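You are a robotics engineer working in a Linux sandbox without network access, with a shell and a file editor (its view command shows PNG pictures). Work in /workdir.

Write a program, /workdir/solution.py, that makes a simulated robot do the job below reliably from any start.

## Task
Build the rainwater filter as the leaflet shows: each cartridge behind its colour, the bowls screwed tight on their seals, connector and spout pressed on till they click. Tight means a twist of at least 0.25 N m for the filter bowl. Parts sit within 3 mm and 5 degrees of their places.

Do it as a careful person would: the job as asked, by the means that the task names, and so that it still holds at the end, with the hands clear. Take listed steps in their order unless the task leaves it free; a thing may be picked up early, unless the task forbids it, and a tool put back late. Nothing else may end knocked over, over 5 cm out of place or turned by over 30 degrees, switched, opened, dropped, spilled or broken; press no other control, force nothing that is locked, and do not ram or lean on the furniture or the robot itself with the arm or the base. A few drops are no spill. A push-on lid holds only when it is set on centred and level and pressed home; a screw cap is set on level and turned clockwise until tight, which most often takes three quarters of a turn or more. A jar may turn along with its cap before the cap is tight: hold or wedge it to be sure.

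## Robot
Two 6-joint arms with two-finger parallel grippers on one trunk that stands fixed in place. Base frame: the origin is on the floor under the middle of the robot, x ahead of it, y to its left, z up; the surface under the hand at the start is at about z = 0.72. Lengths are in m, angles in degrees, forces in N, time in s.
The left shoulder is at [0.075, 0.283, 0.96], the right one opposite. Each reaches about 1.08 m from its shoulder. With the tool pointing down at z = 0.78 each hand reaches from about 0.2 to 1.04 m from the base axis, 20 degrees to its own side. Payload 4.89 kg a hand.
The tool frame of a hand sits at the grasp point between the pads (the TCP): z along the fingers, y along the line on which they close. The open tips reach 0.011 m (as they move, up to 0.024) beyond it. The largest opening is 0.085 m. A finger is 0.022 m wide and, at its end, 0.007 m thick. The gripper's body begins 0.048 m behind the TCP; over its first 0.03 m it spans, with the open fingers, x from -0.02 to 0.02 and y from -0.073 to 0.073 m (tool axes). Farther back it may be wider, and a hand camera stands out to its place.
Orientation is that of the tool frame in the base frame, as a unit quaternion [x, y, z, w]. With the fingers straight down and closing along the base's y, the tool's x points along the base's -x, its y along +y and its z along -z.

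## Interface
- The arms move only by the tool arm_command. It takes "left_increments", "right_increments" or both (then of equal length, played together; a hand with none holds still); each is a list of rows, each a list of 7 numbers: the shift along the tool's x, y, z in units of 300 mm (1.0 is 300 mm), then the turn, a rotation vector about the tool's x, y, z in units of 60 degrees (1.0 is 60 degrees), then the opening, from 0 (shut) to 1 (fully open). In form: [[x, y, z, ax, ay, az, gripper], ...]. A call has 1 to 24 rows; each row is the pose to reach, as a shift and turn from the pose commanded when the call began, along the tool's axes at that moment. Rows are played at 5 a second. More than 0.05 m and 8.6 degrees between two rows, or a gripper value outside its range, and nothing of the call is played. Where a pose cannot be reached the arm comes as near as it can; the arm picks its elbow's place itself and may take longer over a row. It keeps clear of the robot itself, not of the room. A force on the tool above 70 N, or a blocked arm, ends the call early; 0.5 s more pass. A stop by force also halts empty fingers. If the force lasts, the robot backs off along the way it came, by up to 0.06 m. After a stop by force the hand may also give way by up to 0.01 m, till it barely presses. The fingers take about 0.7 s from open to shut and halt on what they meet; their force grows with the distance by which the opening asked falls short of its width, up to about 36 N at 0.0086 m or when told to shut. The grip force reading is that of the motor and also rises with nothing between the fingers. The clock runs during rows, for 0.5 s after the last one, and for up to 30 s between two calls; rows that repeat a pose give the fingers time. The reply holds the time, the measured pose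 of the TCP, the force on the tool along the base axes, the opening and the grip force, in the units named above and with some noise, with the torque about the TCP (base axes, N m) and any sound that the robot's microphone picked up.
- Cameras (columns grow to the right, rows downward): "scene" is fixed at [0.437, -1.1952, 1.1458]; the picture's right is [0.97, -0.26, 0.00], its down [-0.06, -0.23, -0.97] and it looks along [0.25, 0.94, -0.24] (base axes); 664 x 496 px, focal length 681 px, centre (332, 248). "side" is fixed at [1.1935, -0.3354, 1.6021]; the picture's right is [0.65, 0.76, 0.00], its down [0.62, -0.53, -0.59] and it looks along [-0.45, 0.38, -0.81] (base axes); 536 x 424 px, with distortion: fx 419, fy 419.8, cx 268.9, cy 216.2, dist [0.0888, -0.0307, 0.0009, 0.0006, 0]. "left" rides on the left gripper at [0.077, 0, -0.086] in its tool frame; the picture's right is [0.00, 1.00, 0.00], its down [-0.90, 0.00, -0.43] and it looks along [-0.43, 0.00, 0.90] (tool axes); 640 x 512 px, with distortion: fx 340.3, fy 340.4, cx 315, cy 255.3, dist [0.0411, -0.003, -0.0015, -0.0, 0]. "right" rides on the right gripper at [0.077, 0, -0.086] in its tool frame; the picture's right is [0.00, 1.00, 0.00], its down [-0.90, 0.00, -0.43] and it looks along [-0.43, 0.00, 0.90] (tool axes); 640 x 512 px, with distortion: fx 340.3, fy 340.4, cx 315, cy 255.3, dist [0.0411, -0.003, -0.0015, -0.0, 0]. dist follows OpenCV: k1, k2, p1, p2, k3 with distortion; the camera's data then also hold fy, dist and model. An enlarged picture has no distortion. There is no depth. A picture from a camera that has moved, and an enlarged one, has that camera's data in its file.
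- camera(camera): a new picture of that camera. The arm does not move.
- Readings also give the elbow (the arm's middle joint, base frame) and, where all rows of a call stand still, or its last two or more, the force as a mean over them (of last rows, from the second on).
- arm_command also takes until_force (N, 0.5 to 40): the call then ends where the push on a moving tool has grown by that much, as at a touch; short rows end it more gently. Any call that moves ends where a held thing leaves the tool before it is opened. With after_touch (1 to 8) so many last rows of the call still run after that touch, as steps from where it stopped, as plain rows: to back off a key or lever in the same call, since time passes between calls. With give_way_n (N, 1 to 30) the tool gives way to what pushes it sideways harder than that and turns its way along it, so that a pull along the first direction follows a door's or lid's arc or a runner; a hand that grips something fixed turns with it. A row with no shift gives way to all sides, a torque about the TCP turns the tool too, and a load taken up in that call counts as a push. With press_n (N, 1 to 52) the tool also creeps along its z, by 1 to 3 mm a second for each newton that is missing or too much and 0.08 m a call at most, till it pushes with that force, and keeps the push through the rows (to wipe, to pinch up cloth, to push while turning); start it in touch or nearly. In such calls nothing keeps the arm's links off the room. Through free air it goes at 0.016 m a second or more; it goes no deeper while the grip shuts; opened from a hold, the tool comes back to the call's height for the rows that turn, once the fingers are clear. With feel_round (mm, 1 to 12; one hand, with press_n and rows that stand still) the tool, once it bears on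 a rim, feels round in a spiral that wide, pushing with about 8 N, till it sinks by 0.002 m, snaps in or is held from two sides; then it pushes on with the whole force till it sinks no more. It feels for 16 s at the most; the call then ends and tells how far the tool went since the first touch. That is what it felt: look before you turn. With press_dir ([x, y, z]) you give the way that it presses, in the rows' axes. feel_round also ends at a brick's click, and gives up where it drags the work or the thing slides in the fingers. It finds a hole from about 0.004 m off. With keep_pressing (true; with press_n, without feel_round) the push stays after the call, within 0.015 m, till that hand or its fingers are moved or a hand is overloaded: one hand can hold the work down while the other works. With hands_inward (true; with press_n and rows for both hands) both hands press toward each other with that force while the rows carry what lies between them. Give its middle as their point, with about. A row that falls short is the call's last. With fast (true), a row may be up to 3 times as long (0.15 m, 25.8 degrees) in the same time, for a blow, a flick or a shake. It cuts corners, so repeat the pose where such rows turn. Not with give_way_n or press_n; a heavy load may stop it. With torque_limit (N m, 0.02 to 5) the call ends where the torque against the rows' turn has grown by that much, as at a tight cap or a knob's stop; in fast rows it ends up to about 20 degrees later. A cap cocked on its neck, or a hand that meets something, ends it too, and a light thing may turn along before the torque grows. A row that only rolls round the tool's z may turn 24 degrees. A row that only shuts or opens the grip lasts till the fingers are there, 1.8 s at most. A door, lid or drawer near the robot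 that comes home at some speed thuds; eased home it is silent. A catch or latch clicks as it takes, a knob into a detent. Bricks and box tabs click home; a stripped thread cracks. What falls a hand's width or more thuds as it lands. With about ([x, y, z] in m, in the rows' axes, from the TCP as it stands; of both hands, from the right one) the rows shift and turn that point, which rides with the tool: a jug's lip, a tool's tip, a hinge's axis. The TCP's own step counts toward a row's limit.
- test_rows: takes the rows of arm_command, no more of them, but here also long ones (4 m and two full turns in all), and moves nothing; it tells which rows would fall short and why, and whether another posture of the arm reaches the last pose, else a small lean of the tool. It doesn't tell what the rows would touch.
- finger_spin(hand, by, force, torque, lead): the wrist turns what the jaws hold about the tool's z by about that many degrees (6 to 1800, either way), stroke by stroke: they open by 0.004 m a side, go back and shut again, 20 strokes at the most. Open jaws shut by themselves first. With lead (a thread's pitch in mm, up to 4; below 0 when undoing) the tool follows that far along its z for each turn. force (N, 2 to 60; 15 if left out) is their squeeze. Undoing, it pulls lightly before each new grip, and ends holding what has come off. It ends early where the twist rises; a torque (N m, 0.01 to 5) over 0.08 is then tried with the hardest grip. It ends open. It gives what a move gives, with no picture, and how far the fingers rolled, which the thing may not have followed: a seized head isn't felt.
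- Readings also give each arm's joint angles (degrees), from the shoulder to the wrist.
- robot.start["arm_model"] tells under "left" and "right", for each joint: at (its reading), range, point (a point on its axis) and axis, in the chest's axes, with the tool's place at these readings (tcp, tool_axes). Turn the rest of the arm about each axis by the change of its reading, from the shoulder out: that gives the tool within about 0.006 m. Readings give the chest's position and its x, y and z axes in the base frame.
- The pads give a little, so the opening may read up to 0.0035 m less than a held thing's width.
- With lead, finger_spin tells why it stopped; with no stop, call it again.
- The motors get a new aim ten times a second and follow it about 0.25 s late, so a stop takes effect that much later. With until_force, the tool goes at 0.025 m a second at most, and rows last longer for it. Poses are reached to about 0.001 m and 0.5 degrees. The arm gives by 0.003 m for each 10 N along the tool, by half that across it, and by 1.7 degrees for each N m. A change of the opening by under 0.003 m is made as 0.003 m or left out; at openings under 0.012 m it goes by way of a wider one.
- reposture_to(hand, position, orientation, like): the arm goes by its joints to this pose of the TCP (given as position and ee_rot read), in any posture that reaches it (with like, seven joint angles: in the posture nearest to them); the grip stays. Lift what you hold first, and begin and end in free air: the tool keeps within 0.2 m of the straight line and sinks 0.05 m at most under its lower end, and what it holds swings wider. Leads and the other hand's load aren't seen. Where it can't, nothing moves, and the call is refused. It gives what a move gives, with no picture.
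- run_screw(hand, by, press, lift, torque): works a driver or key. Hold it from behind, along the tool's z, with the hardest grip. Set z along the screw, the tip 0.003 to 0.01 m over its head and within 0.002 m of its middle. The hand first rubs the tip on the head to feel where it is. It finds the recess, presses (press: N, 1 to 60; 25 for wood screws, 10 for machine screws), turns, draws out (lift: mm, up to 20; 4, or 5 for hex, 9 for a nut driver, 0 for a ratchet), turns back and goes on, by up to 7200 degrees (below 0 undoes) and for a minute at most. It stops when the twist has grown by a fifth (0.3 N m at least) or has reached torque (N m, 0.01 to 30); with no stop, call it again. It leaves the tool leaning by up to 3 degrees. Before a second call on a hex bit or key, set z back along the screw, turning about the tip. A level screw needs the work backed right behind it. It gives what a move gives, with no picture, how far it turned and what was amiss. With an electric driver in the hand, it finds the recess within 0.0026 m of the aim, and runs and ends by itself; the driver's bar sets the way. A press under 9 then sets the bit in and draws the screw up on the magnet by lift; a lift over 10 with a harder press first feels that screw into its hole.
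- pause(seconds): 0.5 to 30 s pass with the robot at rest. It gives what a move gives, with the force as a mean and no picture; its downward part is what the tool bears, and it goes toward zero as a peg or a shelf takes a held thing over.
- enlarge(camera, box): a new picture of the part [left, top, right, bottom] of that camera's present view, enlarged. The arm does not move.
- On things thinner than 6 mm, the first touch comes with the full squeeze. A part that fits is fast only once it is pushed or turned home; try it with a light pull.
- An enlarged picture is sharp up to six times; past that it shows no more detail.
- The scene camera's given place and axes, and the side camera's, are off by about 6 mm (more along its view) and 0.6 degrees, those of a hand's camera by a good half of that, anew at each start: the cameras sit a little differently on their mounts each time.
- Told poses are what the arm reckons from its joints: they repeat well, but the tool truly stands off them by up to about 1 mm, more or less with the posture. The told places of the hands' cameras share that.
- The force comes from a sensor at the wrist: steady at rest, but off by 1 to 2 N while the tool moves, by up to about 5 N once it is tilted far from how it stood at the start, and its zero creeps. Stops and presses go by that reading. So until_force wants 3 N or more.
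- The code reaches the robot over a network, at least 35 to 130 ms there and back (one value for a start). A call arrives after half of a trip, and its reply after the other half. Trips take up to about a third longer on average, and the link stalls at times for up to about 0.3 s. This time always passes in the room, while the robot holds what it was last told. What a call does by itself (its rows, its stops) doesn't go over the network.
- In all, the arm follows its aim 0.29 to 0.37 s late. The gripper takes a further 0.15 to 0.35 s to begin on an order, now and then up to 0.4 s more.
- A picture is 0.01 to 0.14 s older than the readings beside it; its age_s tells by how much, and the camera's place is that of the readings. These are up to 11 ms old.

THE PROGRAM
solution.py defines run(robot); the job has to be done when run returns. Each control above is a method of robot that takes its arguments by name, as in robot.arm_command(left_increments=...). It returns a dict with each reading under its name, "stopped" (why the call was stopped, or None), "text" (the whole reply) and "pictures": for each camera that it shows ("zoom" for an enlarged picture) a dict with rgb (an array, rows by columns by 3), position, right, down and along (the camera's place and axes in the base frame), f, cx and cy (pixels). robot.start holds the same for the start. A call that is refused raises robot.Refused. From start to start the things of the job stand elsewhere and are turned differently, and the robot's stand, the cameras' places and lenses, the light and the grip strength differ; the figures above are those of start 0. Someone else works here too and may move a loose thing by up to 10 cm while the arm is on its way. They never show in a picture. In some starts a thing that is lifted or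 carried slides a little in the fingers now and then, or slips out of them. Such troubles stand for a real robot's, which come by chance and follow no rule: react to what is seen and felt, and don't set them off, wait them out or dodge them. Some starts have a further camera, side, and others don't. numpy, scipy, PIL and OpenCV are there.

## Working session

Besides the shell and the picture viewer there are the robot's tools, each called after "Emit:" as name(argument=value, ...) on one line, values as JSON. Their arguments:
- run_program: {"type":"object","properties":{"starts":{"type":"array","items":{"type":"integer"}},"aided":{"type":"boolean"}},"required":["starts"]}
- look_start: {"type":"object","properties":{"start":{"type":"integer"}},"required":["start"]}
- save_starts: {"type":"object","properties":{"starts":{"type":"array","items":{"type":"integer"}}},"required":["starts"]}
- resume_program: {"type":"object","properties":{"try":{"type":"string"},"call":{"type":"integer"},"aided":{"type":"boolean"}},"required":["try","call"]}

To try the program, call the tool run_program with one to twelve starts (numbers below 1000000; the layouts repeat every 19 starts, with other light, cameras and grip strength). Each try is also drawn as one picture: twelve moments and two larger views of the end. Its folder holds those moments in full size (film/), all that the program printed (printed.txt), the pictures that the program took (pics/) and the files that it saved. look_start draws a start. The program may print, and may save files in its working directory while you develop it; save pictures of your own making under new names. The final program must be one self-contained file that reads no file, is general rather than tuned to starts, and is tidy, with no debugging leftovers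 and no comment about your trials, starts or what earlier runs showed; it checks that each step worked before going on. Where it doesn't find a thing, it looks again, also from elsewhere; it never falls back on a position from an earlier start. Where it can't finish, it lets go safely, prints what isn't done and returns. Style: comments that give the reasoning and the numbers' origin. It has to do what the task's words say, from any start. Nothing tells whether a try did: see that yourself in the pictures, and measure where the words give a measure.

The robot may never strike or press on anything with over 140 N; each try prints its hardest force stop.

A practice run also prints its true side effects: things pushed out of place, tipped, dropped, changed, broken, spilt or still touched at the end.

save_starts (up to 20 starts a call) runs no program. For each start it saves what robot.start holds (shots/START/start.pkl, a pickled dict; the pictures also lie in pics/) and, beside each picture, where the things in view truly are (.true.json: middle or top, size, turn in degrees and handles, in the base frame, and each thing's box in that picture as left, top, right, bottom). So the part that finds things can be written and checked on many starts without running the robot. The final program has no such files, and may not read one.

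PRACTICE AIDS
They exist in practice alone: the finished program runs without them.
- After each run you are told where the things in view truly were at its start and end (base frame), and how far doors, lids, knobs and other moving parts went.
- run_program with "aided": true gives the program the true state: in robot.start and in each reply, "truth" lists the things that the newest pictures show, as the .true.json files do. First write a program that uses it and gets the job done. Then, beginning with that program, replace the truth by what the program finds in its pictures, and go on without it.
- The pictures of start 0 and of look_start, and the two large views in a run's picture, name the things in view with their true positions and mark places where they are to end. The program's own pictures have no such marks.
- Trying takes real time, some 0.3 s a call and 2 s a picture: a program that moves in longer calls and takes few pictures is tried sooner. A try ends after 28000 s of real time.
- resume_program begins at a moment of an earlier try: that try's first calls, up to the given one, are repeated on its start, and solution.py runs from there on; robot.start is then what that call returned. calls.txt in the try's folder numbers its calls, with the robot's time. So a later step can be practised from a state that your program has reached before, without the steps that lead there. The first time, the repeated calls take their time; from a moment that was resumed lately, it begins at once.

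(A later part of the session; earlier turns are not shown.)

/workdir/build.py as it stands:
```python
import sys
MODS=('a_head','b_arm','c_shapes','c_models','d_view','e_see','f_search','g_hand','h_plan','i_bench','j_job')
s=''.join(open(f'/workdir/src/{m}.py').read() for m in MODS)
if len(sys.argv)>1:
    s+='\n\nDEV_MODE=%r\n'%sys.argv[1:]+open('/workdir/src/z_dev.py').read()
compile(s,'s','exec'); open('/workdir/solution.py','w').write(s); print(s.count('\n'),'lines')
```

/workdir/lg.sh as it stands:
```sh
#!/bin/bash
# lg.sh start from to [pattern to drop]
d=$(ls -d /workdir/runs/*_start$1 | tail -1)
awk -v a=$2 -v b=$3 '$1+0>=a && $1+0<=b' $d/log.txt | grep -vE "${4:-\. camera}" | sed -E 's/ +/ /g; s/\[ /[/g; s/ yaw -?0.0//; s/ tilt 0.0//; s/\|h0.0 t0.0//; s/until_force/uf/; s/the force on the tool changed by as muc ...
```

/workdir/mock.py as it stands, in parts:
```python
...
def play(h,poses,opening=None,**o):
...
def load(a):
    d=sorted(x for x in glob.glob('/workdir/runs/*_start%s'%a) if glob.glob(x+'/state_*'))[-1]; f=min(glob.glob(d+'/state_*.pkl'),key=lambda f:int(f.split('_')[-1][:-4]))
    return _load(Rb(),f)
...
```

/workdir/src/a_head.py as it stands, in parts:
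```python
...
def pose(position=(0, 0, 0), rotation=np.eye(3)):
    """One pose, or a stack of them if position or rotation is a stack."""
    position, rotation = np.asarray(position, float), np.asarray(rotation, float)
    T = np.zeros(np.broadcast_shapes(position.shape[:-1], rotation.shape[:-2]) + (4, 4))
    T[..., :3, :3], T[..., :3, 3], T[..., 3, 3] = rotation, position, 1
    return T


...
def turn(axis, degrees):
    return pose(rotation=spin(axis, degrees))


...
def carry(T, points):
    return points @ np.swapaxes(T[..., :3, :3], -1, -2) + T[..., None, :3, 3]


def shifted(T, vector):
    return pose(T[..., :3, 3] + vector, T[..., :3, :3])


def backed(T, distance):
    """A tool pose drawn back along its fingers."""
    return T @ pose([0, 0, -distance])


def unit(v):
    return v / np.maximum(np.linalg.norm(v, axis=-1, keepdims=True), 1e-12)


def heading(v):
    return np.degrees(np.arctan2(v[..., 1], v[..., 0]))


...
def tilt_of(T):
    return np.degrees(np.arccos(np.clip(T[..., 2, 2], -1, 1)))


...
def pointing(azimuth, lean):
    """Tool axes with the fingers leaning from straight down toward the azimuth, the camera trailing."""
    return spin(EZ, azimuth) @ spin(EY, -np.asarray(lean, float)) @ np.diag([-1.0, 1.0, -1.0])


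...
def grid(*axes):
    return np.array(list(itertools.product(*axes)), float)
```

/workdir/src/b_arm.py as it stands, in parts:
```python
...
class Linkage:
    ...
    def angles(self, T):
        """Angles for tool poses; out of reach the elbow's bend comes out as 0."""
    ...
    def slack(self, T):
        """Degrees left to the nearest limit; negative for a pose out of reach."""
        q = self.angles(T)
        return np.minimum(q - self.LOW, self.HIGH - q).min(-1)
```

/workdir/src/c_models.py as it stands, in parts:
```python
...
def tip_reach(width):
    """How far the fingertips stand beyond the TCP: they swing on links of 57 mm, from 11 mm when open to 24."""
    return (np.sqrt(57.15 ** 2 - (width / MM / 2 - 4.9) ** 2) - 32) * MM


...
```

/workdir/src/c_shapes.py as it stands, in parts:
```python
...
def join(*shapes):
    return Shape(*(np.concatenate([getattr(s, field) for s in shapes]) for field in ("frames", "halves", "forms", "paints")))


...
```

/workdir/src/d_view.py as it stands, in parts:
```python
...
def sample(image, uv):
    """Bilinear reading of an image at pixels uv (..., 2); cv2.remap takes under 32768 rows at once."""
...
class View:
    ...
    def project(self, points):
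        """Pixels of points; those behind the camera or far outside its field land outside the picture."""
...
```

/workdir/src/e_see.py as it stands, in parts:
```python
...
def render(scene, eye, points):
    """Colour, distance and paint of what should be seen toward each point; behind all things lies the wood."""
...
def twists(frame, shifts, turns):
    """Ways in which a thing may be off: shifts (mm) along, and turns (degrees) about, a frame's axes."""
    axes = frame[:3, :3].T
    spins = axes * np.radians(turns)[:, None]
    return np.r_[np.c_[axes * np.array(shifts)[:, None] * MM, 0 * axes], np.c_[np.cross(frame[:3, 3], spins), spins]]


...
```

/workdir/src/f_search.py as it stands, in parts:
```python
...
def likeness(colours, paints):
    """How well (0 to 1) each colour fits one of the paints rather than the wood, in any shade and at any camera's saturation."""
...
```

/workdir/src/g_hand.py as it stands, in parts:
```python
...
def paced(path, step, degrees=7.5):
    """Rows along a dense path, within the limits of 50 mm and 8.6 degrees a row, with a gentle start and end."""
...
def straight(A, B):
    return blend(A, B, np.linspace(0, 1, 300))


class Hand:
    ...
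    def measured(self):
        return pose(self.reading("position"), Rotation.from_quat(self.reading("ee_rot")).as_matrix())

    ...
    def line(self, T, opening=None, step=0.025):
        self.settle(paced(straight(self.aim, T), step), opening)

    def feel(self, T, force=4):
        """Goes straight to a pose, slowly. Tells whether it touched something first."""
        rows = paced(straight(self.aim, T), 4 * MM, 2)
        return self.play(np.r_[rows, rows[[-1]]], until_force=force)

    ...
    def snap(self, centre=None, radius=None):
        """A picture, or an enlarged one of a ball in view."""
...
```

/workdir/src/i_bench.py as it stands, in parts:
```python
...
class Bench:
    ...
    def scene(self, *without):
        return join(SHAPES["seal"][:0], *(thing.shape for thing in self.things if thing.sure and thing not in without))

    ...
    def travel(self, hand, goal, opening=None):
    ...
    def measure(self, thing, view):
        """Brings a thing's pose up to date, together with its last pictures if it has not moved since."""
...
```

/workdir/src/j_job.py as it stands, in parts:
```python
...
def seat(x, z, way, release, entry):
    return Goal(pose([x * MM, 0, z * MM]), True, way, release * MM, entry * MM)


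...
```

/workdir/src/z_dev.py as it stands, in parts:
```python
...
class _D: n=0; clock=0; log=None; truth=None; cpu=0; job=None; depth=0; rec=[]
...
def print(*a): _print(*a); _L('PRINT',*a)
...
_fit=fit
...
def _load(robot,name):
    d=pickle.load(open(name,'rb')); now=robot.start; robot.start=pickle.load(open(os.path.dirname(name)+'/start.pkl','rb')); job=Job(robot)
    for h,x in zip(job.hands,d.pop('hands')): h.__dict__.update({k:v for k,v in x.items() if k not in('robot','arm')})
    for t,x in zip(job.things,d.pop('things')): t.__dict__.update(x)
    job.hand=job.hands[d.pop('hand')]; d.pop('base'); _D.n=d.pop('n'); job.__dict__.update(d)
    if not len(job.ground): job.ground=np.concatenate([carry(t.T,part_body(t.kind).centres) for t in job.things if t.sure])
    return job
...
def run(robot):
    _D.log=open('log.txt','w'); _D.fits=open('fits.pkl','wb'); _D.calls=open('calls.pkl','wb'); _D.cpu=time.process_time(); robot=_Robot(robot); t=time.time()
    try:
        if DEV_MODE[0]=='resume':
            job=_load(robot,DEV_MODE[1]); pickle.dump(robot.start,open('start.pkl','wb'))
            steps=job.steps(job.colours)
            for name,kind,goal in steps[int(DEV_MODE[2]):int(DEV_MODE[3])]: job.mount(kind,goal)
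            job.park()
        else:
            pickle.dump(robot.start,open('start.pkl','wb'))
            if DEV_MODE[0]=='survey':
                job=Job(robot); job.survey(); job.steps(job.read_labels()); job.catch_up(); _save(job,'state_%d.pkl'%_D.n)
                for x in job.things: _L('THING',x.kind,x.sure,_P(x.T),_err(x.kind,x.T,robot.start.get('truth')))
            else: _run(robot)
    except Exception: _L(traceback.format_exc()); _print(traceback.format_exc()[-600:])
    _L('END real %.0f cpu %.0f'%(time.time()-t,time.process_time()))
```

View /workdir/v/a.png

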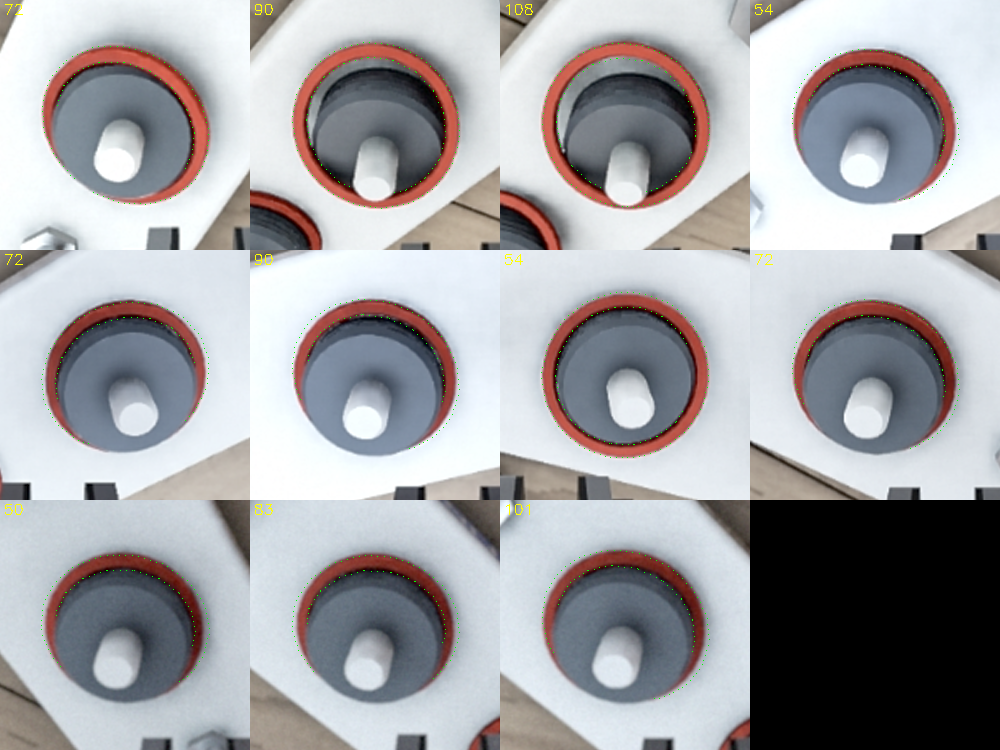

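```bash
cd /workdir; ls runs/015_start195 runs/015_start190; head -3 runs/015_start195/calls.txt | cut -c1-200; sed -n 52,56p runs/015_start195/calls.txt | cut -c1-200
python3 - <<'E'
s=open('/workdir/build.py').read()
s=s.replace("compile(s,","if sys.argv[1:2]==['exp']: s+='\\n'+open(sys.argv[2]).read()\ncompile(s,")
open('/workdir/build.py','w').write(s)
s=open('/workdir/src/z_dev.py').read()
s=s.replace("""        if DEV_MODE[0]=='resume':""","""        if DEV_MODE[0]=='exp':
            experiment(robot)
        elif DEV_MODE[0]=='resume':""")
open('/workdir/src/z_dev.py','w').write(s)
E
cat > e1.py <<'E'
def seal_truth(home):
    t=min((t for t in _D.truth if 'bowl seal' in t['name']),key=lambda t:np.linalg.norm(t['centre']-home[:3,3]))
    return 'truth %s tilt %s'%((np.array(t['centre'])-home[:3,3]-[0,0,0.0025])*1e3,t['tilt'])
def classify(job,seal,home,view):
    others=job.scene(seal)
    starts=[home]+[home@turn(EZ,b)@pose([s*MM,0,h*MM])@turn(EY,l) for s,h,l in((3,8,17),(11,10,22)) for b in range(0,360,45)]
    R=[_fit(SHAPES['seal'],T,twists(T,(4,4,2),(5,5,0)),others,[view],5*MM)[0] for T in starts]
    pts=carry(home,grid(np.arange(-48,49,1.5),np.arange(-48,49,1.5),[8])*MM); red=list(PAINTS).index('red')
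    seen=likeness(sample(view.colours,view.project(pts)),[red])>0.4
    miss=[((render(join(SHAPES['seal'].at(T),others,view.screen),view.eye,pts)[2]==red)!=seen).sum() for T in R]
    T=R[np.argmin(miss)]; print('class',(T[:3,3]-home[:3,3])*1e3,'tilt %.0f'%tilt_of(T),miss[0],min(miss[1:]),seen.sum(),seal_truth(home)); return T
def experiment(robot):
    job=_load(robot,STATE); hand=job.hand
    seal=[t for t in job.things if t.kind=='seal' and t.seat is not None and abs(t.seat[0,3]-X)<0.01][0]; home=job.base.T@seal.seat
    top=hand.aim; T=classify(job,seal,home,hand.snap())
    for k in range(3):
        if tilt_of(T)<6: break
        low=unit(T[:3,2]*[1,1,0])
        def tool(r,z,w):
            c=[pose(home[:3,3]+low*r+(z+tip_reach(w))*EZ,pointing(heading(low)+a,0)) for a in(90,-90)]
            return max(c,key=lambda T:hand.arm.slack(T))
        if (T[:3,3]-home[:3,3])@low>0.003:
            job.travel(hand,tool(0.050,0.03,0),0.0); hand.line(tool(0.050,0.006,0)); hand.feel(tool(0.050,0.001,0)); hand.feel(tool(0.035,0.001,0)); hand.line(shifted(hand.aim,low*0.003)); hand.line(backed(hand.aim,0.05))
        else:
            job.travel(hand,tool(-0.033,0.04,0),0.0); hand.line(tool(-0.033,0.026,0))
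            for F in(4,8,15):
                hit=hand.feel(tool(-0.033,0.004,0),F); print('press',F,hit,'tip over seat %.1f'%((hand.measured[2,3]-tip_reach(0)-home[2,3])*1e3))
                if hand.measured[2,3]-tip_reach(0)-home[2,3]<0.008: break
            hand.line(backed(hand.aim,0.05))
        job.travel(hand,top,0.012); T=classify(job,seal,home,hand.snap())
E
python3 - <<'E'
import pickle,glob
for r in('195','190'):
    for f in sorted(glob.glob('/workdir/runs/015_start%s/state_*'%r)):
        d=pickle.load(open(f,'rb')); print(f,[(t['kind'],round(t['seat'][0,3],3)) for t in d['things'] if t['seat'] is not None])
E
```

```text
runs/015_start190:
calls.pkl
calls.txt
film
film.png
fits.pkl
log.txt
pics
printed.txt
solution.py
start.pkl
state_31.pkl
state_72.pkl
state_90.pkl

runs/015_start195:
calls.pkl
calls.txt
film
film.png
fits.pkl
log.txt
pics
printed.txt
solution.py
start.pkl
state_31.pkl
state_54.pkl
state_72.pkl
1 3.1 s arm_command
2 6.2 s arm_command
3 6.3 s camera
52 131.9 s arm_command
53 134.2 s arm_command
54 134.3 s camera
55 139.0 s arm_command
56 139.1 s camera
/workdir/runs/015_start195/state_31.pkl []
/workdir/runs/015_start195/state_54.pkl [('seal', np.float64(-0.09))]
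/workdir/runs/015_start195/state_72.pkl [('seal', np.float64(-0.09)), ('seal', np.float64(0.09))]
/workdir/runs/015_start190/state_31.pkl []
/workdir/runs/015_start190/state_72.pkl [('seal', np.float64(-0.09))]
/workdir/runs/015_start190/state_90.pkl [('seal', np.float64(-0.09)), ('seal', np.float64(0.0))]
```

```bash
cd /workdir; (echo "STATE='/workdir/runs/015_start195/state_54.pkl'; X=-0.09"; cat e1.py) > e.py; python3 build.py exp e.py
```

```text
1827 lines
```

Emit:
resume_program(try="015_start195", call=53, aided=true)

```text
start 195: the program ran to its end; ended at 142 s after 3 calls; force stops 0; side effects: none; picture: runs/016_start195/film.png
truly, at the start (base frame, m): filter base middle [0.695, 0.013, 0.754], turned 94.0 degrees; bowl seal middle [0.542, -0.261, 0.735], turned -83.0 degrees; white cartridge middle [0.783, 0.259, 0.77], turned 88.0 degrees; bowl seal middle [0.627, -0.25, 0.735], turned -83.0 degrees; blue cartridge middle [0.565, 0.186, 0.77], turned -54.0 degrees; bowl seal middle [0.711, -0.239, 0.735], turned -83.0 degrees; black cartridge middle [0.68, 0.278, 0.77], turned -68.0 degrees; filter bowl middle [0.585, 0.372, 0.78], turned -127.0 degrees; filter bowl middle [0.7, 0.371, 0.78], turned -119.0 degrees; filter bowl middle [0.859, 0.409, 0.78], turned -85.0 degrees; hose connector middle [0.779, -0.365, 0.748], turned 111.0 degrees; swivel spout middle [0.808, -0.149, 0.798], turned -93.0 degrees; seal rest middle [0.627, -0.25, 0.726], turned 7.0 degrees; spout stand middle [0.81, -0.124, 0.735], turned -93.0 degrees
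truly, at the end (base frame, m): filter base middle [0.695, 0.013, 0.754], turned 94.0 degrees; bowl seal middle [0.7, -0.077, 0.76], turned -61.0 degrees; white cartridge middle [0.783, 0.259, 0.77], turned 88.0 degrees; bowl seal middle [0.627, -0.25, 0.735], turned -83.0 degrees; blue cartridge middle [0.565, 0.186, 0.77], turned -54.0 degrees; bowl seal middle [0.711, -0.239, 0.735], turned -83.0 degrees; black cartridge middle [0.68, 0.278, 0.77], turned -68.0 degrees; filter bowl middle [0.585, 0.372, 0.78], turned -127.0 degrees; filter bowl middle [0.7, 0.371, 0.78], turned -119.0 degrees; filter bowl middle [0.859, 0.409, 0.78], turned -85.0 degrees; hose connector middle [0.779, -0.365, 0.748], turned 111.0 degrees; swivel spout middle [0.808, -0.149, 0.798], turned -93.0 degrees; spout stand middle [0.81, -0.124, 0.735], turned -93.0 degrees; seal rest middle [0.627, -0.25, 0.726], turned 7.0 degrees; filter leaflet middle [0.997, 0.021, 0.853], turned -90.0 degrees
class [ 0.4 -0.1  9.1] tilt 17 252 85 446 truth [-0.7  0.1  7.4] tilt 16
iment
    job.travel(hand,tool(-0.033,0.04,0),0.0); hand.line(tool(-0.033,0.026,0))
                                              ~~~~~~~~~^^^^^^^^^^^^^^^^^^^^^^
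  File "solution.py", line 818, in line
    self.settle(paced(straight(self.aim, T), step), opening)
    ~~~~~~~~~~~^^^^^^^^^^^^^^^^^^^^^^^^^^^^^^^^^^^^^^^^^^^^^
  File "solution.py", line 814, in settle
    self.play(np.r_[rows, rows[[-1, -1]]], opening)
    ~~~~~~~~~^^^^^^^^^^^^^^^^^^^^^^^^^^^^^^^^^^^^^^
  File "solution.py", line 809, in play
    raise Trouble(stopped or "the arm fell short")
<run_path>.Trouble: the arm fell short
```

```bash
cd /workdir; head -30 runs/016_start195/log.txt | cut -c1-220; grep -n "^  53 " runs/015_start195/log.txt
```

```text
  55     0    . camera right 
  55     0 PRINT class [ 0.4 -0.1  9.1] tilt 17 252 85 446 truth [-0.7  0.1  7.4] tilt 16
  56   139    . r 16  (732.1 -65.9 815.2|h-69.3 t179.9) w0.0 F [ 0.3 -0.5  1.2] Tz0.03 cpu0.8 
  57   142    . r 14  (731.3 -64.1 808.6|h13.3 t179.7) w0.0 F [ 0.5 -0.7  0.3] Tz0.01  
  57   142 Traceback (most recent call last):
  File "solution.py", line 1782, in run
    experiment(robot)
    ~~~~~~~~~~^^^^^^^
  File "solution.py", line 1822, in experiment
    job.travel(hand,tool(-0.033,0.04,0),0.0); hand.line(tool(-0.033,0.026,0))
                                              ~~~~~~~~~^^^^^^^^^^^^^^^^^^^^^^
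  File "solution.py", line 818, in line
    self.settle(paced(straight(self.aim, T), step), opening)
    ~~~~~~~~~~~^^^^^^^^^^^^^^^^^^^^^^^^^^^^^^^^^^^^^^^^^^^^^
  File "solution.py", line 814, in settle
    self.play(np.r_[rows, rows[[-1, -1]]], opening)
    ~~~~~~~~~^^^^^^^^^^^^^^^^^^^^^^^^^^^^^^^^^^^^^^
  File "solution.py", line 809, in play
    raise Trouble(stopped or "the arm fell short")
<run_path>.Trouble: the arm fell short

  57   142 END real 12 cpu 1
127:  53   134    . r 8  (708.0 -101.9 868.3|h-160.4 t179.7) w12.0 F [ 0.2 -0.5 -0.1] Tz-0.01  
```

```bash
cd /workdir; python3 - <<'E'
s=open('e1.py').read()
s=s.replace("""        def tool(r,z,w):
            c=[pose(home[:3,3]+low*r+(z+tip_reach(w))*EZ,pointing(heading(low)+a,0)) for a in(90,-90)]
            return max(c,key=lambda T:hand.arm.slack(T))
""","""        a=min((90,-90),key=lambda a:abs(hand.arm.angles(pose(home[:3,3],pointing(heading(low)+a,0)))[5]))
        tool=lambda r,z,w:pose(home[:3,3]+low*r+(z+tip_reach(w))*EZ,pointing(heading(low)+a,0))
""")
open('e1.py','w').write(s)
E
(echo "STATE='/workdir/runs/015_start195/state_54.pkl'; X=-0.09"; cat e1.py) > e.py; python3 build.py exp e.py
```

```text
1826 lines
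```

Emit:
resume_program(try="015_start195", call=53, aided=true)

```text
start 195: the program ran to its end; ended at 166 s after 17 calls; force stops 0; side effects: none; picture: runs/017_start195/film.png
truly, at the start (base frame, m): filter base middle [0.695, 0.013, 0.754], turned 94.0 degrees; bowl seal middle [0.542, -0.261, 0.735], turned -83.0 degrees; white cartridge middle [0.783, 0.259, 0.77], turned 88.0 degrees; bowl seal middle [0.627, -0.25, 0.735], turned -83.0 degrees; blue cartridge middle [0.565, 0.186, 0.77], turned -54.0 degrees; bowl seal middle [0.711, -0.239, 0.735], turned -83.0 degrees; black cartridge middle [0.68, 0.278, 0.77], turned -68.0 degrees; filter bowl middle [0.585, 0.372, 0.78], turned -127.0 degrees; filter bowl middle [0.7, 0.371, 0.78], turned -119.0 degrees; filter bowl middle [0.859, 0.409, 0.78], turned -85.0 degrees; hose connector middle [0.779, -0.365, 0.748], turned 111.0 degrees; swivel spout middle [0.808, -0.149, 0.798], turned -93.0 degrees; seal rest middle [0.627, -0.25, 0.726], turned 7.0 degrees; spout stand middle [0.81, -0.124, 0.735], turned -93.0 degrees
truly, at the end (base frame, m): filter base middle [0.693, 0.012, 0.754], turned 93.0 degrees; bowl seal middle [0.699, -0.077, 0.752], turned -64.0 degrees; white cartridge middle [0.783, 0.259, 0.77], turned 88.0 degrees; bowl seal middle [0.627, -0.25, 0.735], turned -83.0 degrees; blue cartridge middle [0.565, 0.186, 0.77], turned -54.0 degrees; bowl seal middle [0.711, -0.239, 0.735], turned -83.0 degrees; black cartridge middle [0.68, 0.278, 0.77], turned -68.0 degrees; filter bowl middle [0.585, 0.372, 0.78], turned -127.0 degrees; filter bowl middle [0.7, 0.371, 0.78], turned -119.0 degrees; filter bowl middle [0.859, 0.409, 0.78], turned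 -85.0 degrees; hose connector middle [0.779, -0.365, 0.748], turned 111.0 degrees; swivel spout middle [0.808, -0.149, 0.798], turned -93.0 degrees; spout stand middle [0.81, -0.124, 0.735], turned -93.0 degrees; seal rest middle [0.627, -0.25, 0.726], turned 7.0 degrees; filter leaflet middle [0.997, 0.021, 0.853], turned -90.0 degrees
class [ 0.4 -0.1  9.1] tilt 17 254 92 443 truth [-0.7  0.1  7.4] tilt 16
press 4 True tip over seat 18.9
press 8 True tip over seat 13.7
press 15 False tip over seat 8.5
class [-3.2 -0.3  7.1] tilt 16 247 97 411 truth [-3.7  0.1  5.4] tilt 10
class [-1.2  0.1  0.1] tilt 1 75 111 263 truth [-1.7  0.1 -0.6] tilt 0
```

```bash
cd /workdir; W=200 ./lg.sh 195 0 1000
```

```text
 55 0 PRINT class [0.4 -0.1 9.1] tilt 17 254 92 443 truth [-0.7 0.1 7.4] tilt 16
 56 139 . r 15 (731.9 -65.5 815.2|h110.8 t179.7) w0.0 F [0.3 -0.6 1. ] cpu0.7 
 57 140 . r 3 (731.8 -65.3 801.1|h110.4 t179.6) w0.0 F [0.2 -0.1 0.7] 
 58 142 . r 8 {'uf': 4} (731.7 -65.3 793.9|h110.4 t179.6) w0.0 F [0.7 -0.3 0.6] stopped in row 5 (right hand): TOUCH; the commanded pose now lies on the row's line, as far along as the tool got
 58 142 PRINT press 4 True tip over seat 18.9
 59 143 . r 6 {'uf': 8} (733.3 -65.1 788.7|h110.4 t179.8) w0.0 F [2.1 1.1 0.6] stopped in row 5 (right hand): TOUCH; the commanded pose now lies on the row's line, as far along as the tool got
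 59 143 PRINT press 8 True tip over seat 13.7
 60 145 . r 5 {'uf': 15} (733.5 -64.7 783.5|h110.8 t179.7) w0.0 F [8.5 3.7 6.9] 
 60 145 PRINT press 15 False tip over seat 8.5
 61 147 . r 6 (730.1 -66.1 829.2|h110.8 t179.6) w0.0 F [0.5 -0.1 0. ] 
 62 150 . r 15 (708.4 -101.9 868.3|h-160.7 t179.8) w12.0 F [0.3 -0.4 0.4] 
 63 150 PRINT class [-3.2 -0.3 7.1] tilt 16 247 97 411 truth [-3.7 0.1 5.4] tilt 10
 64 155 . r 15 (652.1 -90.8 805.2|h-73.5 t179.9) w0.0 F [0.7 0.1 0.5] cpu0.6 
 65 156 . r 3 (653.2 -92.1 780.9|h-73.0 t179.8) w0.0 F [0.1 0.2 1. ] 
 66 158 . r 3 {'uf': 4} (652.2 -91.2 776.1|h-73.5 t179.5) w0.0 F [0.7 -0.4 1.2] 
 67 159 . r 6 {'uf': 4} (663.1 -87.9 776.0|h-73.5 t179.5) w0.0 F [0. -0.6 0.3] stopped in row 6 (right hand): TOUCH; the commanded pose now lies on the row's line, as far along as the tool got
 68 161 . r 3 (660.0 -88.6 776.2|h-73.5 t179.5) w0.0 F [0.7 0. 0.3] 
 69 163 . r 6 (660.0 -88.5 826.1|h-73.5 t179.5) w0.0 F [0.6 -0.1 0.5] 
 70 166 . r 15 (708.1 -102.6 867.6|h-160.4 t179.5) w12.0 F [-0.1 -0.5 0.3] 
 71 166 PRINT class [-1.2 0.1 0.1] tilt 1 75 111 263 truth [-1.7 0.1 -0.6] tilt 0
 71 166 END real 48 cpu 2
```

```bash
cd /workdir; python3 - <<'E'
s=open('e1.py').read()
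s=s.replace("if (T[:3,3]-home[:3,3])@low>0.003:","if True:")
s=s.replace("hand.feel(tool(0.035,0.001,0));","hand.play(paced(straight(hand.aim,tool(0.035,0.001,0)),1.5*MM),until_force=3);")
s=s.replace("T=classify(job,seal,home,hand.snap())\n    for","T=classify(job,seal,home,hand.snap())\n    for")
s=s.replace("job.travel(hand,top,0.012); T=classify(job,seal,home,hand.snap())","job.travel(hand,top,0.012); v=hand.snap(); job.measure(job.base,v); home=job.base.T@seal.seat; T=classify(job,seal,home,v)")
s=s.replace("tool(0.050,","tool(0.041+max(0,(T[:3,3]-home[:3,3])@low),")
open('e1.py','w').write(s)
E
(echo "STATE='/workdir/runs/015_start195/state_54.pkl'; X=-0.09"; cat e1.py) > e.py; python3 build.py exp e.py
```

```text
1826 lines
```

Emit:
resume_program(try="015_start195", call=53, aided=true)

```text
start 195: the program ran to its end; ended at 178 s after 25 calls; force stops 0; side effects: none; picture: runs/018_start195/film.png
truly, at the start (base frame, m): filter base middle [0.695, 0.013, 0.754], turned 94.0 degrees; bowl seal middle [0.542, -0.261, 0.735], turned -83.0 degrees; white cartridge middle [0.783, 0.259, 0.77], turned 88.0 degrees; bowl seal middle [0.627, -0.25, 0.735], turned -83.0 degrees; blue cartridge middle [0.565, 0.186, 0.77], turned -54.0 degrees; bowl seal middle [0.711, -0.239, 0.735], turned -83.0 degrees; black cartridge middle [0.68, 0.278, 0.77], turned -68.0 degrees; filter bowl middle [0.585, 0.372, 0.78], turned -127.0 degrees; filter bowl middle [0.7, 0.371, 0.78], turned -119.0 degrees; filter bowl middle [0.859, 0.409, 0.78], turned -85.0 degrees; hose connector middle [0.779, -0.365, 0.748], turned 111.0 degrees; swivel spout middle [0.808, -0.149, 0.798], turned -93.0 degrees; seal rest middle [0.627, -0.25,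 0.726], turned 7.0 degrees; spout stand middle [0.81, -0.124, 0.735], turned -93.0 degrees
truly, at the end (base frame, m): filter base middle [0.695, 0.013, 0.754], turned 94.0 degrees; bowl seal middle [0.7, -0.077, 0.76], turned -61.0 degrees; white cartridge middle [0.783, 0.259, 0.77], turned 88.0 degrees; bowl seal middle [0.627, -0.25, 0.735], turned -83.0 degrees; blue cartridge middle [0.565, 0.186, 0.77], turned -54.0 degrees; bowl seal middle [0.711, -0.239, 0.735], turned -83.0 degrees; black cartridge middle [0.68, 0.278, 0.77], turned -68.0 degrees; filter bowl middle [0.585, 0.372, 0.78], turned -127.0 degrees; filter bowl middle [0.7, 0.371, 0.78], turned -119.0 degrees; filter bowl middle [0.859, 0.409, 0.78], turned -85.0 degrees; hose connector middle [0.779, -0.365, 0.748], turned 111.0 degrees; swivel spout middle [0.808, -0.149, 0.798], turned -93.0 degrees; spout stand middle [0.81, -0.124, 0.735], turned -93.0 degrees; seal rest middle [0.627, -0.25, 0.726], turned 7.0 degrees; filter leaflet middle [0.997, 0.021, 0.853], turned -90.0 degrees
class [ 0.4 -0.1  9.1] tilt 17 254 92 443 truth [-0.7  0.1  7.4] tilt 16
class [1.3 0.3 9.1] tilt 16 263 103 453 truth [0.3 0.7 7.1] tilt 16
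class [1.2 0.3 9. ] tilt 17 260 108 459 truth [0.4 0.7 6.8] tilt 16
class [1.3 0.3 9. ] tilt 17 257 103 444 truth [0.5 0.7 6.6] tilt 16
```

```bash
cd /workdir; W=140 ./lg.sh 195 0 1000;(echo "STATE='/workdir/runs/015_start190/state_72.pkl'; X=-0.09"; cat e1.py) > e.py; python3 build.py exp e.py
```

```text
 55 0 PRINT class [0.4 -0.1 9.1] tilt 17 254 92 443 truth [-0.7 0.1 7.4] tilt 16
 56 139 . r 15 (662.9 -91.4 805.2|h110.5 t179.7) w0.0 F [0.1 -0.2 0.6] cpu0.7 
 57 140 . r 3 (661.7 -91.7 780.9|h110.5 t179.9) w0.0 F [0.5 -0.2 1. ] 
 58 141 . r 3 {'uf': 4} (662.9 -91.5 775.9|h110.5 t179.9) w0.0 F [0. -0.3 0.7] 
 59 144 . r 6 {'uf': 3} (666.5 -89.9 775.9|h110.5 t179.9) w0.0 F [-0.3 -0.4 0.1] stopped in row 6 (right hand): TOUCH; the commanded pose no
 60 145 . r 3 (663.7 -91.1 776.1|h110.5 t179.9) w0.0 F [0.6 0. 0. ] 
 61 146 . r 4 (663.5 -91.1 825.8|h110.5 t179.9) w0.0 F [0.2 -0.4 0. ] 
 62 150 . r 15 (708.7 -102.2 868.6|h-160.5 t179.9) w12.0 F [0.3 -0.2 0. ] 
 63 150 refine base [63] rating 0.65 moved [-0.5 -0.6 0.3] (694.0 12.1 720.9|h93.7 t0.0) err [-1. -0.9 2.2] yaw -0.3
 63 150 PRINT class [1.3 0.3 9.1] tilt 16 263 103 453 truth [0.3 0.7 7.1] tilt 16
 64 154 . r 10 (680.1 -113.4 804.9|h151.0 t179.7) w0.0 F [0.3 0. 0.9] cpu0.8 
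 65 155 . r 3 (679.4 -113.3 781.2|h151.0 t179.6) w0.0 F [0.3 0.2 0.2] 
 66 156 . r 3 {'uf': 4} (680.4 -114.0 777.2|h150.6 t179.7) w0.0 F [0.3 0.1 1. ] 
 67 158 . r 6 {'uf': 3} (683.2 -108.8 776.5|h150.6 t179.7) w0.0 F [0. -1.2 0.6] 
 68 160 . r 3 (681.6 -111.0 776.5|h150.6 t179.7) w0.0 F [0. -0.5 0.9] 
 69 161 . r 4 (681.2 -111.1 826.7|h150.6 t179.7) w0.0 F [-0.3 -0.3 -0.1] 
 70 164 . r 10 (708.4 -101.6 867.9|h-160.1 t179.5) w12.0 F [0.1 -0.2 0.3] 
 71 164 refine base [71] rating 0.65 moved [-0. 0.1 -0. ] (693.9 12.3 720.9|h93.7 t0.0) err [-1.1 -0.7 2.2] yaw -0.3
 71 164 refine base [71, 63] rating 0.65 moved [-0.1 -0.1 0.4] (693.8 12.1 721.2|h93.7 t0.0) err [-1.2 -0.9 2.5] yaw -0.3
 71 164 PRINT class [1.2 0.3 9. ] tilt 17 260 108 459 truth [0.4 0.7 6.8] tilt 16
 72 168 . r 10 (679.4 -113.1 806.2|h150.7 t179.9) w0.0 F [0.7 -0.4 0.9] cpu1.0 
 73 169 . r 3 (679.4 -113.8 781.6|h150.8 t179.9) w0.0 F [0.5 -0.5 0.5] 
 74 170 . r 3 {'uf': 4} (679.8 -113.1 776.5|h150.8 t179.9) w0.0 F [0.4 -0.5 0.5] 
 75 172 . r 5 {'uf': 3} (682.2 -108.6 777.1|h150.8 t179.8) w0.0 F [-0.2 -2.3 0.7] 
 76 173 . r 3 (681.0 -110.4 776.3|h150.8 t179.8) w0.0 F [0.7 -0.2 0.4] 
 77 175 . r 4 (681.0 -110.9 826.7|h150.3 t179.7) w0.0 F [0. -0.2 0.2] 
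 78 178 . r 10 (707.9 -102.5 867.8|h-160.4 t179.8) w12.0 F [0.7 0.2 0.1] 
 79 178 refine base [79] rating 0.65 moved [0.1 0. -0.3] (693.9 12.2 720.9|h93.7 t0.0) err [-1.1 -0.8 2.2] yaw -0.3
 79 178 refine base [79, 71, 63] rating 0.65 moved [-0.2 -0.1 0.5] (693.7 12.1 721.4|h93.7 t0.0) err [-1.3 -0.9 2.7] yaw -0.3
 79 178 PRINT class [1.3 0.3 9. ] tilt 17 257 103 444 truth [0.5 0.7 6.6] tilt 16
 79 178 END real 67 cpu 4
1826 lines
```

Emit:
resume_program(try="015_start190", call=71, aided=true)

```text
start 190: the program ran to its end; ended at 180 s after 9 calls; force stops 0; side effects: none; picture: runs/019_start190/film.png
truly, at the start (base frame, m): filter base middle [0.761, 0.009, 0.754], turned 163.0 degrees; bowl seal middle [0.62, -0.218, 0.735], turned -96.0 degrees; white cartridge middle [0.833, 0.277, 0.77], turned -96.0 degrees; bowl seal middle [0.705, -0.226, 0.735], turned -96.0 degrees; blue cartridge middle [0.658, 0.27, 0.77], turned -127.0 degrees; bowl seal middle [0.79, -0.234, 0.735], turned -96.0 degrees; black cartridge middle [0.737, 0.209, 0.77], turned -87.0 degrees; filter bowl middle [0.648, 0.353, 0.78], turned -85.0 degrees; filter bowl middle [0.74, 0.378, 0.78], turned -66.0 degrees; filter bowl middle [0.924, 0.372, 0.78], turned -109.0 degrees; hose connector middle [0.761, -0.405, 0.748], turned -59.0 degrees; swivel spout middle [0.914, -0.188, 0.735], turned 21.0 degrees; seal rest middle [0.705, -0.226, 0.726], turned -6.0 degrees; spout stand middle [0.911, -0.157, 0.735], turned -85.0 degrees
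truly, at the end (base frame, m): filter base middle [0.761, 0.008, 0.754], turned 163.0 degrees; bowl seal middle [0.846, -0.017, 0.753], turned -68.0 degrees; white cartridge middle [0.833, 0.277, 0.77], turned -96.0 degrees; bowl seal middle [0.705, -0.226, 0.735], turned -96.0 degrees; blue cartridge middle [0.658, 0.27, 0.77], turned -127.0 degrees; bowl seal middle [0.79, -0.234, 0.735], turned -96.0 degrees; black cartridge middle [0.737, 0.209, 0.77], turned -87.0 degrees; filter bowl middle [0.648, 0.353, 0.78], turned -85.0 degrees; filter bowl middle [0.74, 0.378, 0.78], turned -66.0 degrees; filter bowl middle [0.924, 0.372, 0.78], turned -109.0 degrees; hose connector middle [0.761, -0.405, 0.748], turned -59.0 degrees; swivel spout middle [0.914, -0.188, 0.735], turned 21.0 degrees; spout stand middle [0.911, -0.157, 0.735], turned -85.0 degrees; filter leaflet middle [1.092, 0.006, 0.853], turned -88.0 degrees; seal rest middle [0.705, -0.226, 0.726], turned -6.0 degrees
class [-0.1 -0.4  8.3] tilt 14 194 109 370 truth [ 1.1 -0.8  9. ] tilt 14
class [ 0.1  0.7 -0. ] tilt 0 51 108 256 truth [0.4 0.3 1.8] tilt 0
```

```bash
cd /workdir; W=140 ./lg.sh 190 0 1000
```

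```text
 73 0 PRINT class [-0.1 -0.4 8.3] tilt 14 194 109 370 truth [1.1 -0.8 9. ] tilt 14
 74 170 . r 6 (868.0 -51.2 803.2|h-146.5 t179.8) w0.0 F [0.3 0.3 0.4] cpu0.7 
 75 172 . r 3 (868.8 -52.2 779.8|h-146.5 t179.7) w0.0 F [0. 0.3 -0.1] 
 76 173 . r 3 {'uf': 4} (868.8 -51.3 774.2|h-146.0 t179.8) w0.0 F [0. 0.3 0.6] 
 77 175 . r 6 {'uf': 3} (866.6 -48.0 774.4|h-146.0 t179.8) w0.0 F [0.7 -0.3 0. ] stopped in row 6 (right hand): TOUCH; the commanded pose no
 78 176 . r 3 (868.2 -50.4 774.3|h-146.0 t179.8) w0.0 F [0.2 0.2 -0.1] 
 79 178 . r 6 (867.9 -50.6 823.7|h-146.0 t179.8) w0.0 F [0.4 0.3 0.1] 
 80 180 . r 6 (840.0 9.1 863.5|h-166.3 t179.6) w12.1 F [0.2 -0.4 0.4] 
 81 180 refine base [81] rating 0.77 moved [-0.2 -0. 0.2] (759.5 8.8 719.2|h163.1 t0.0) err [-1.5 0.8 0.5] yaw 0.1
 81 180 PRINT class [0.1 0.7 -0. ] tilt 0 51 108 256 truth [0.4 0.3 1.8] tilt 0
 81 180 END real 22 cpu 2
```

```bash
cd /workdir; python3 - <<'E'
s=open('e1.py').read()
s=s.replace("if True:","if k%2:")
a=s.index("            job.travel(hand,tool(-0.033"); b=s.index("            hand.line(backed(hand.aim,0.05))\n        job")
s=s[:a]+"""            job.travel(hand,tool(-0.026,0.04,0),0.0); hand.line(tool(-0.026,0.025,0))
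            hit=hand.play(paced(straight(hand.aim,tool(-0.026,0.010,0)),1.5*MM),until_force=12); print('press',hit,'tip over seat %.1f'%((hand.measured[2,3]-tip_reach(0)-home[2,3])*1e3))
"""+s[b:]
open('e1.py','w').write(s)
E
(echo "STATE='/workdir/runs/015_start195/state_54.pkl'; X=-0.09"; cat e1.py) > e.py; python3 build.py exp e.py
```

```text
1824 lines
```

Emit:
resume_program(try="015_start195", call=53, aided=true)

```text
start 195: the program ran to its end; ended at 149 s after 7 calls; force stops 0; side effects: none; picture: runs/020_start195/film.png
truly, at the start (base frame, m): filter base middle [0.695, 0.013, 0.754], turned 94.0 degrees; bowl seal middle [0.542, -0.261, 0.735], turned -83.0 degrees; white cartridge middle [0.783, 0.259, 0.77], turned 88.0 degrees; bowl seal middle [0.627, -0.25, 0.735], turned -83.0 degrees; blue cartridge middle [0.565, 0.186, 0.77], turned -54.0 degrees; bowl seal middle [0.711, -0.239, 0.735], turned -83.0 degrees; black cartridge middle [0.68, 0.278, 0.77], turned -68.0 degrees; filter bowl middle [0.585, 0.372, 0.78], turned -127.0 degrees; filter bowl middle [0.7, 0.371, 0.78], turned -119.0 degrees; filter bowl middle [0.859, 0.409, 0.78], turned -85.0 degrees; hose connector middle [0.779, -0.365, 0.748], turned 111.0 degrees; swivel spout middle [0.808, -0.149, 0.798], turned -93.0 degrees; seal rest middle [0.627, -0.25, 0.726], turned 7.0 degrees; spout stand middle [0.81, -0.124, 0.735], turned -93.0 degrees
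truly, at the end (base frame, m): filter base middle [0.695, 0.013, 0.754], turned 94.0 degrees; bowl seal middle [0.701, -0.076, 0.752], turned -61.0 degrees; white cartridge middle [0.783, 0.259, 0.77], turned 88.0 degrees; bowl seal middle [0.627, -0.25, 0.735], turned -83.0 degrees; blue cartridge middle [0.565, 0.186, 0.77], turned -54.0 degrees; bowl seal middle [0.711, -0.239, 0.735], turned -83.0 degrees; black cartridge middle [0.68, 0.278, 0.77], turned -68.0 degrees; filter bowl middle [0.585, 0.372, 0.78], turned -127.0 degrees; filter bowl middle [0.7, 0.371, 0.78], turned -119.0 degrees; filter bowl middle [0.859, 0.409, 0.78], turned -85.0 degrees; hose connector middle [0.779, -0.365, 0.748], turned 111.0 degrees; swivel spout middle [0.808, -0.149, 0.798], turned -93.0 degrees; spout stand middle [0.81, -0.124, 0.735], turned -93.0 degrees; seal rest middle [0.627, -0.25, 0.726], turned 7.0 degrees; filter leaflet middle [0.997, 0.021, 0.853], turned -90.0 degrees
class [ 0.4 -0.1  9.1] tilt 17 254 92 443 truth [-0.7  0.1  7.4] tilt 16
press True tip over seat 17.4
class [2.  1.1 0.2] tilt 0 83 119 280 truth [ 1.3  1.4 -0.9] tilt 0
```

```bash
cd /workdir; W=140 ./lg.sh 195 0 1000 'camera|refine'
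```

```text
 55 0 PRINT class [0.4 -0.1 9.1] tilt 17 254 92 443 truth [-0.7 0.1 7.4] tilt 16
 56 139 . r 15 (725.6 -67.8 815.2|h110.7 t179.4) w0.0 F [0.1 -0.4 0.8] cpu0.7 
 57 140 . r 3 (724.4 -67.8 800.5|h110.2 t179.9) w0.0 F [0.4 -0.2 0.7] 
 58 143 . r 12 {'uf': 12} (725.6 -67.8 792.4|h110.7 t179.9) w0.0 F [0. -0.7 1.7] stopped in row 12 (right hand): TOUCH; the commanded pose n
 58 143 PRINT press True tip over seat 17.4
 59 145 . r 6 (725.4 -68.0 842.3|h110.7 t179.9) w0.0 F [0.5 -0.3 0.1] 
 60 149 . r 15 (707.6 -102.2 868.0|h-160.5 t179.7) w12.0 F [0.5 0.3 0.2] 
 61 149 PRINT class [2. 1.1 0.2] tilt 0 83 119 280 truth [1.3 1.4 -0.9] tilt 0
 61 149 END real 25 cpu 2
```

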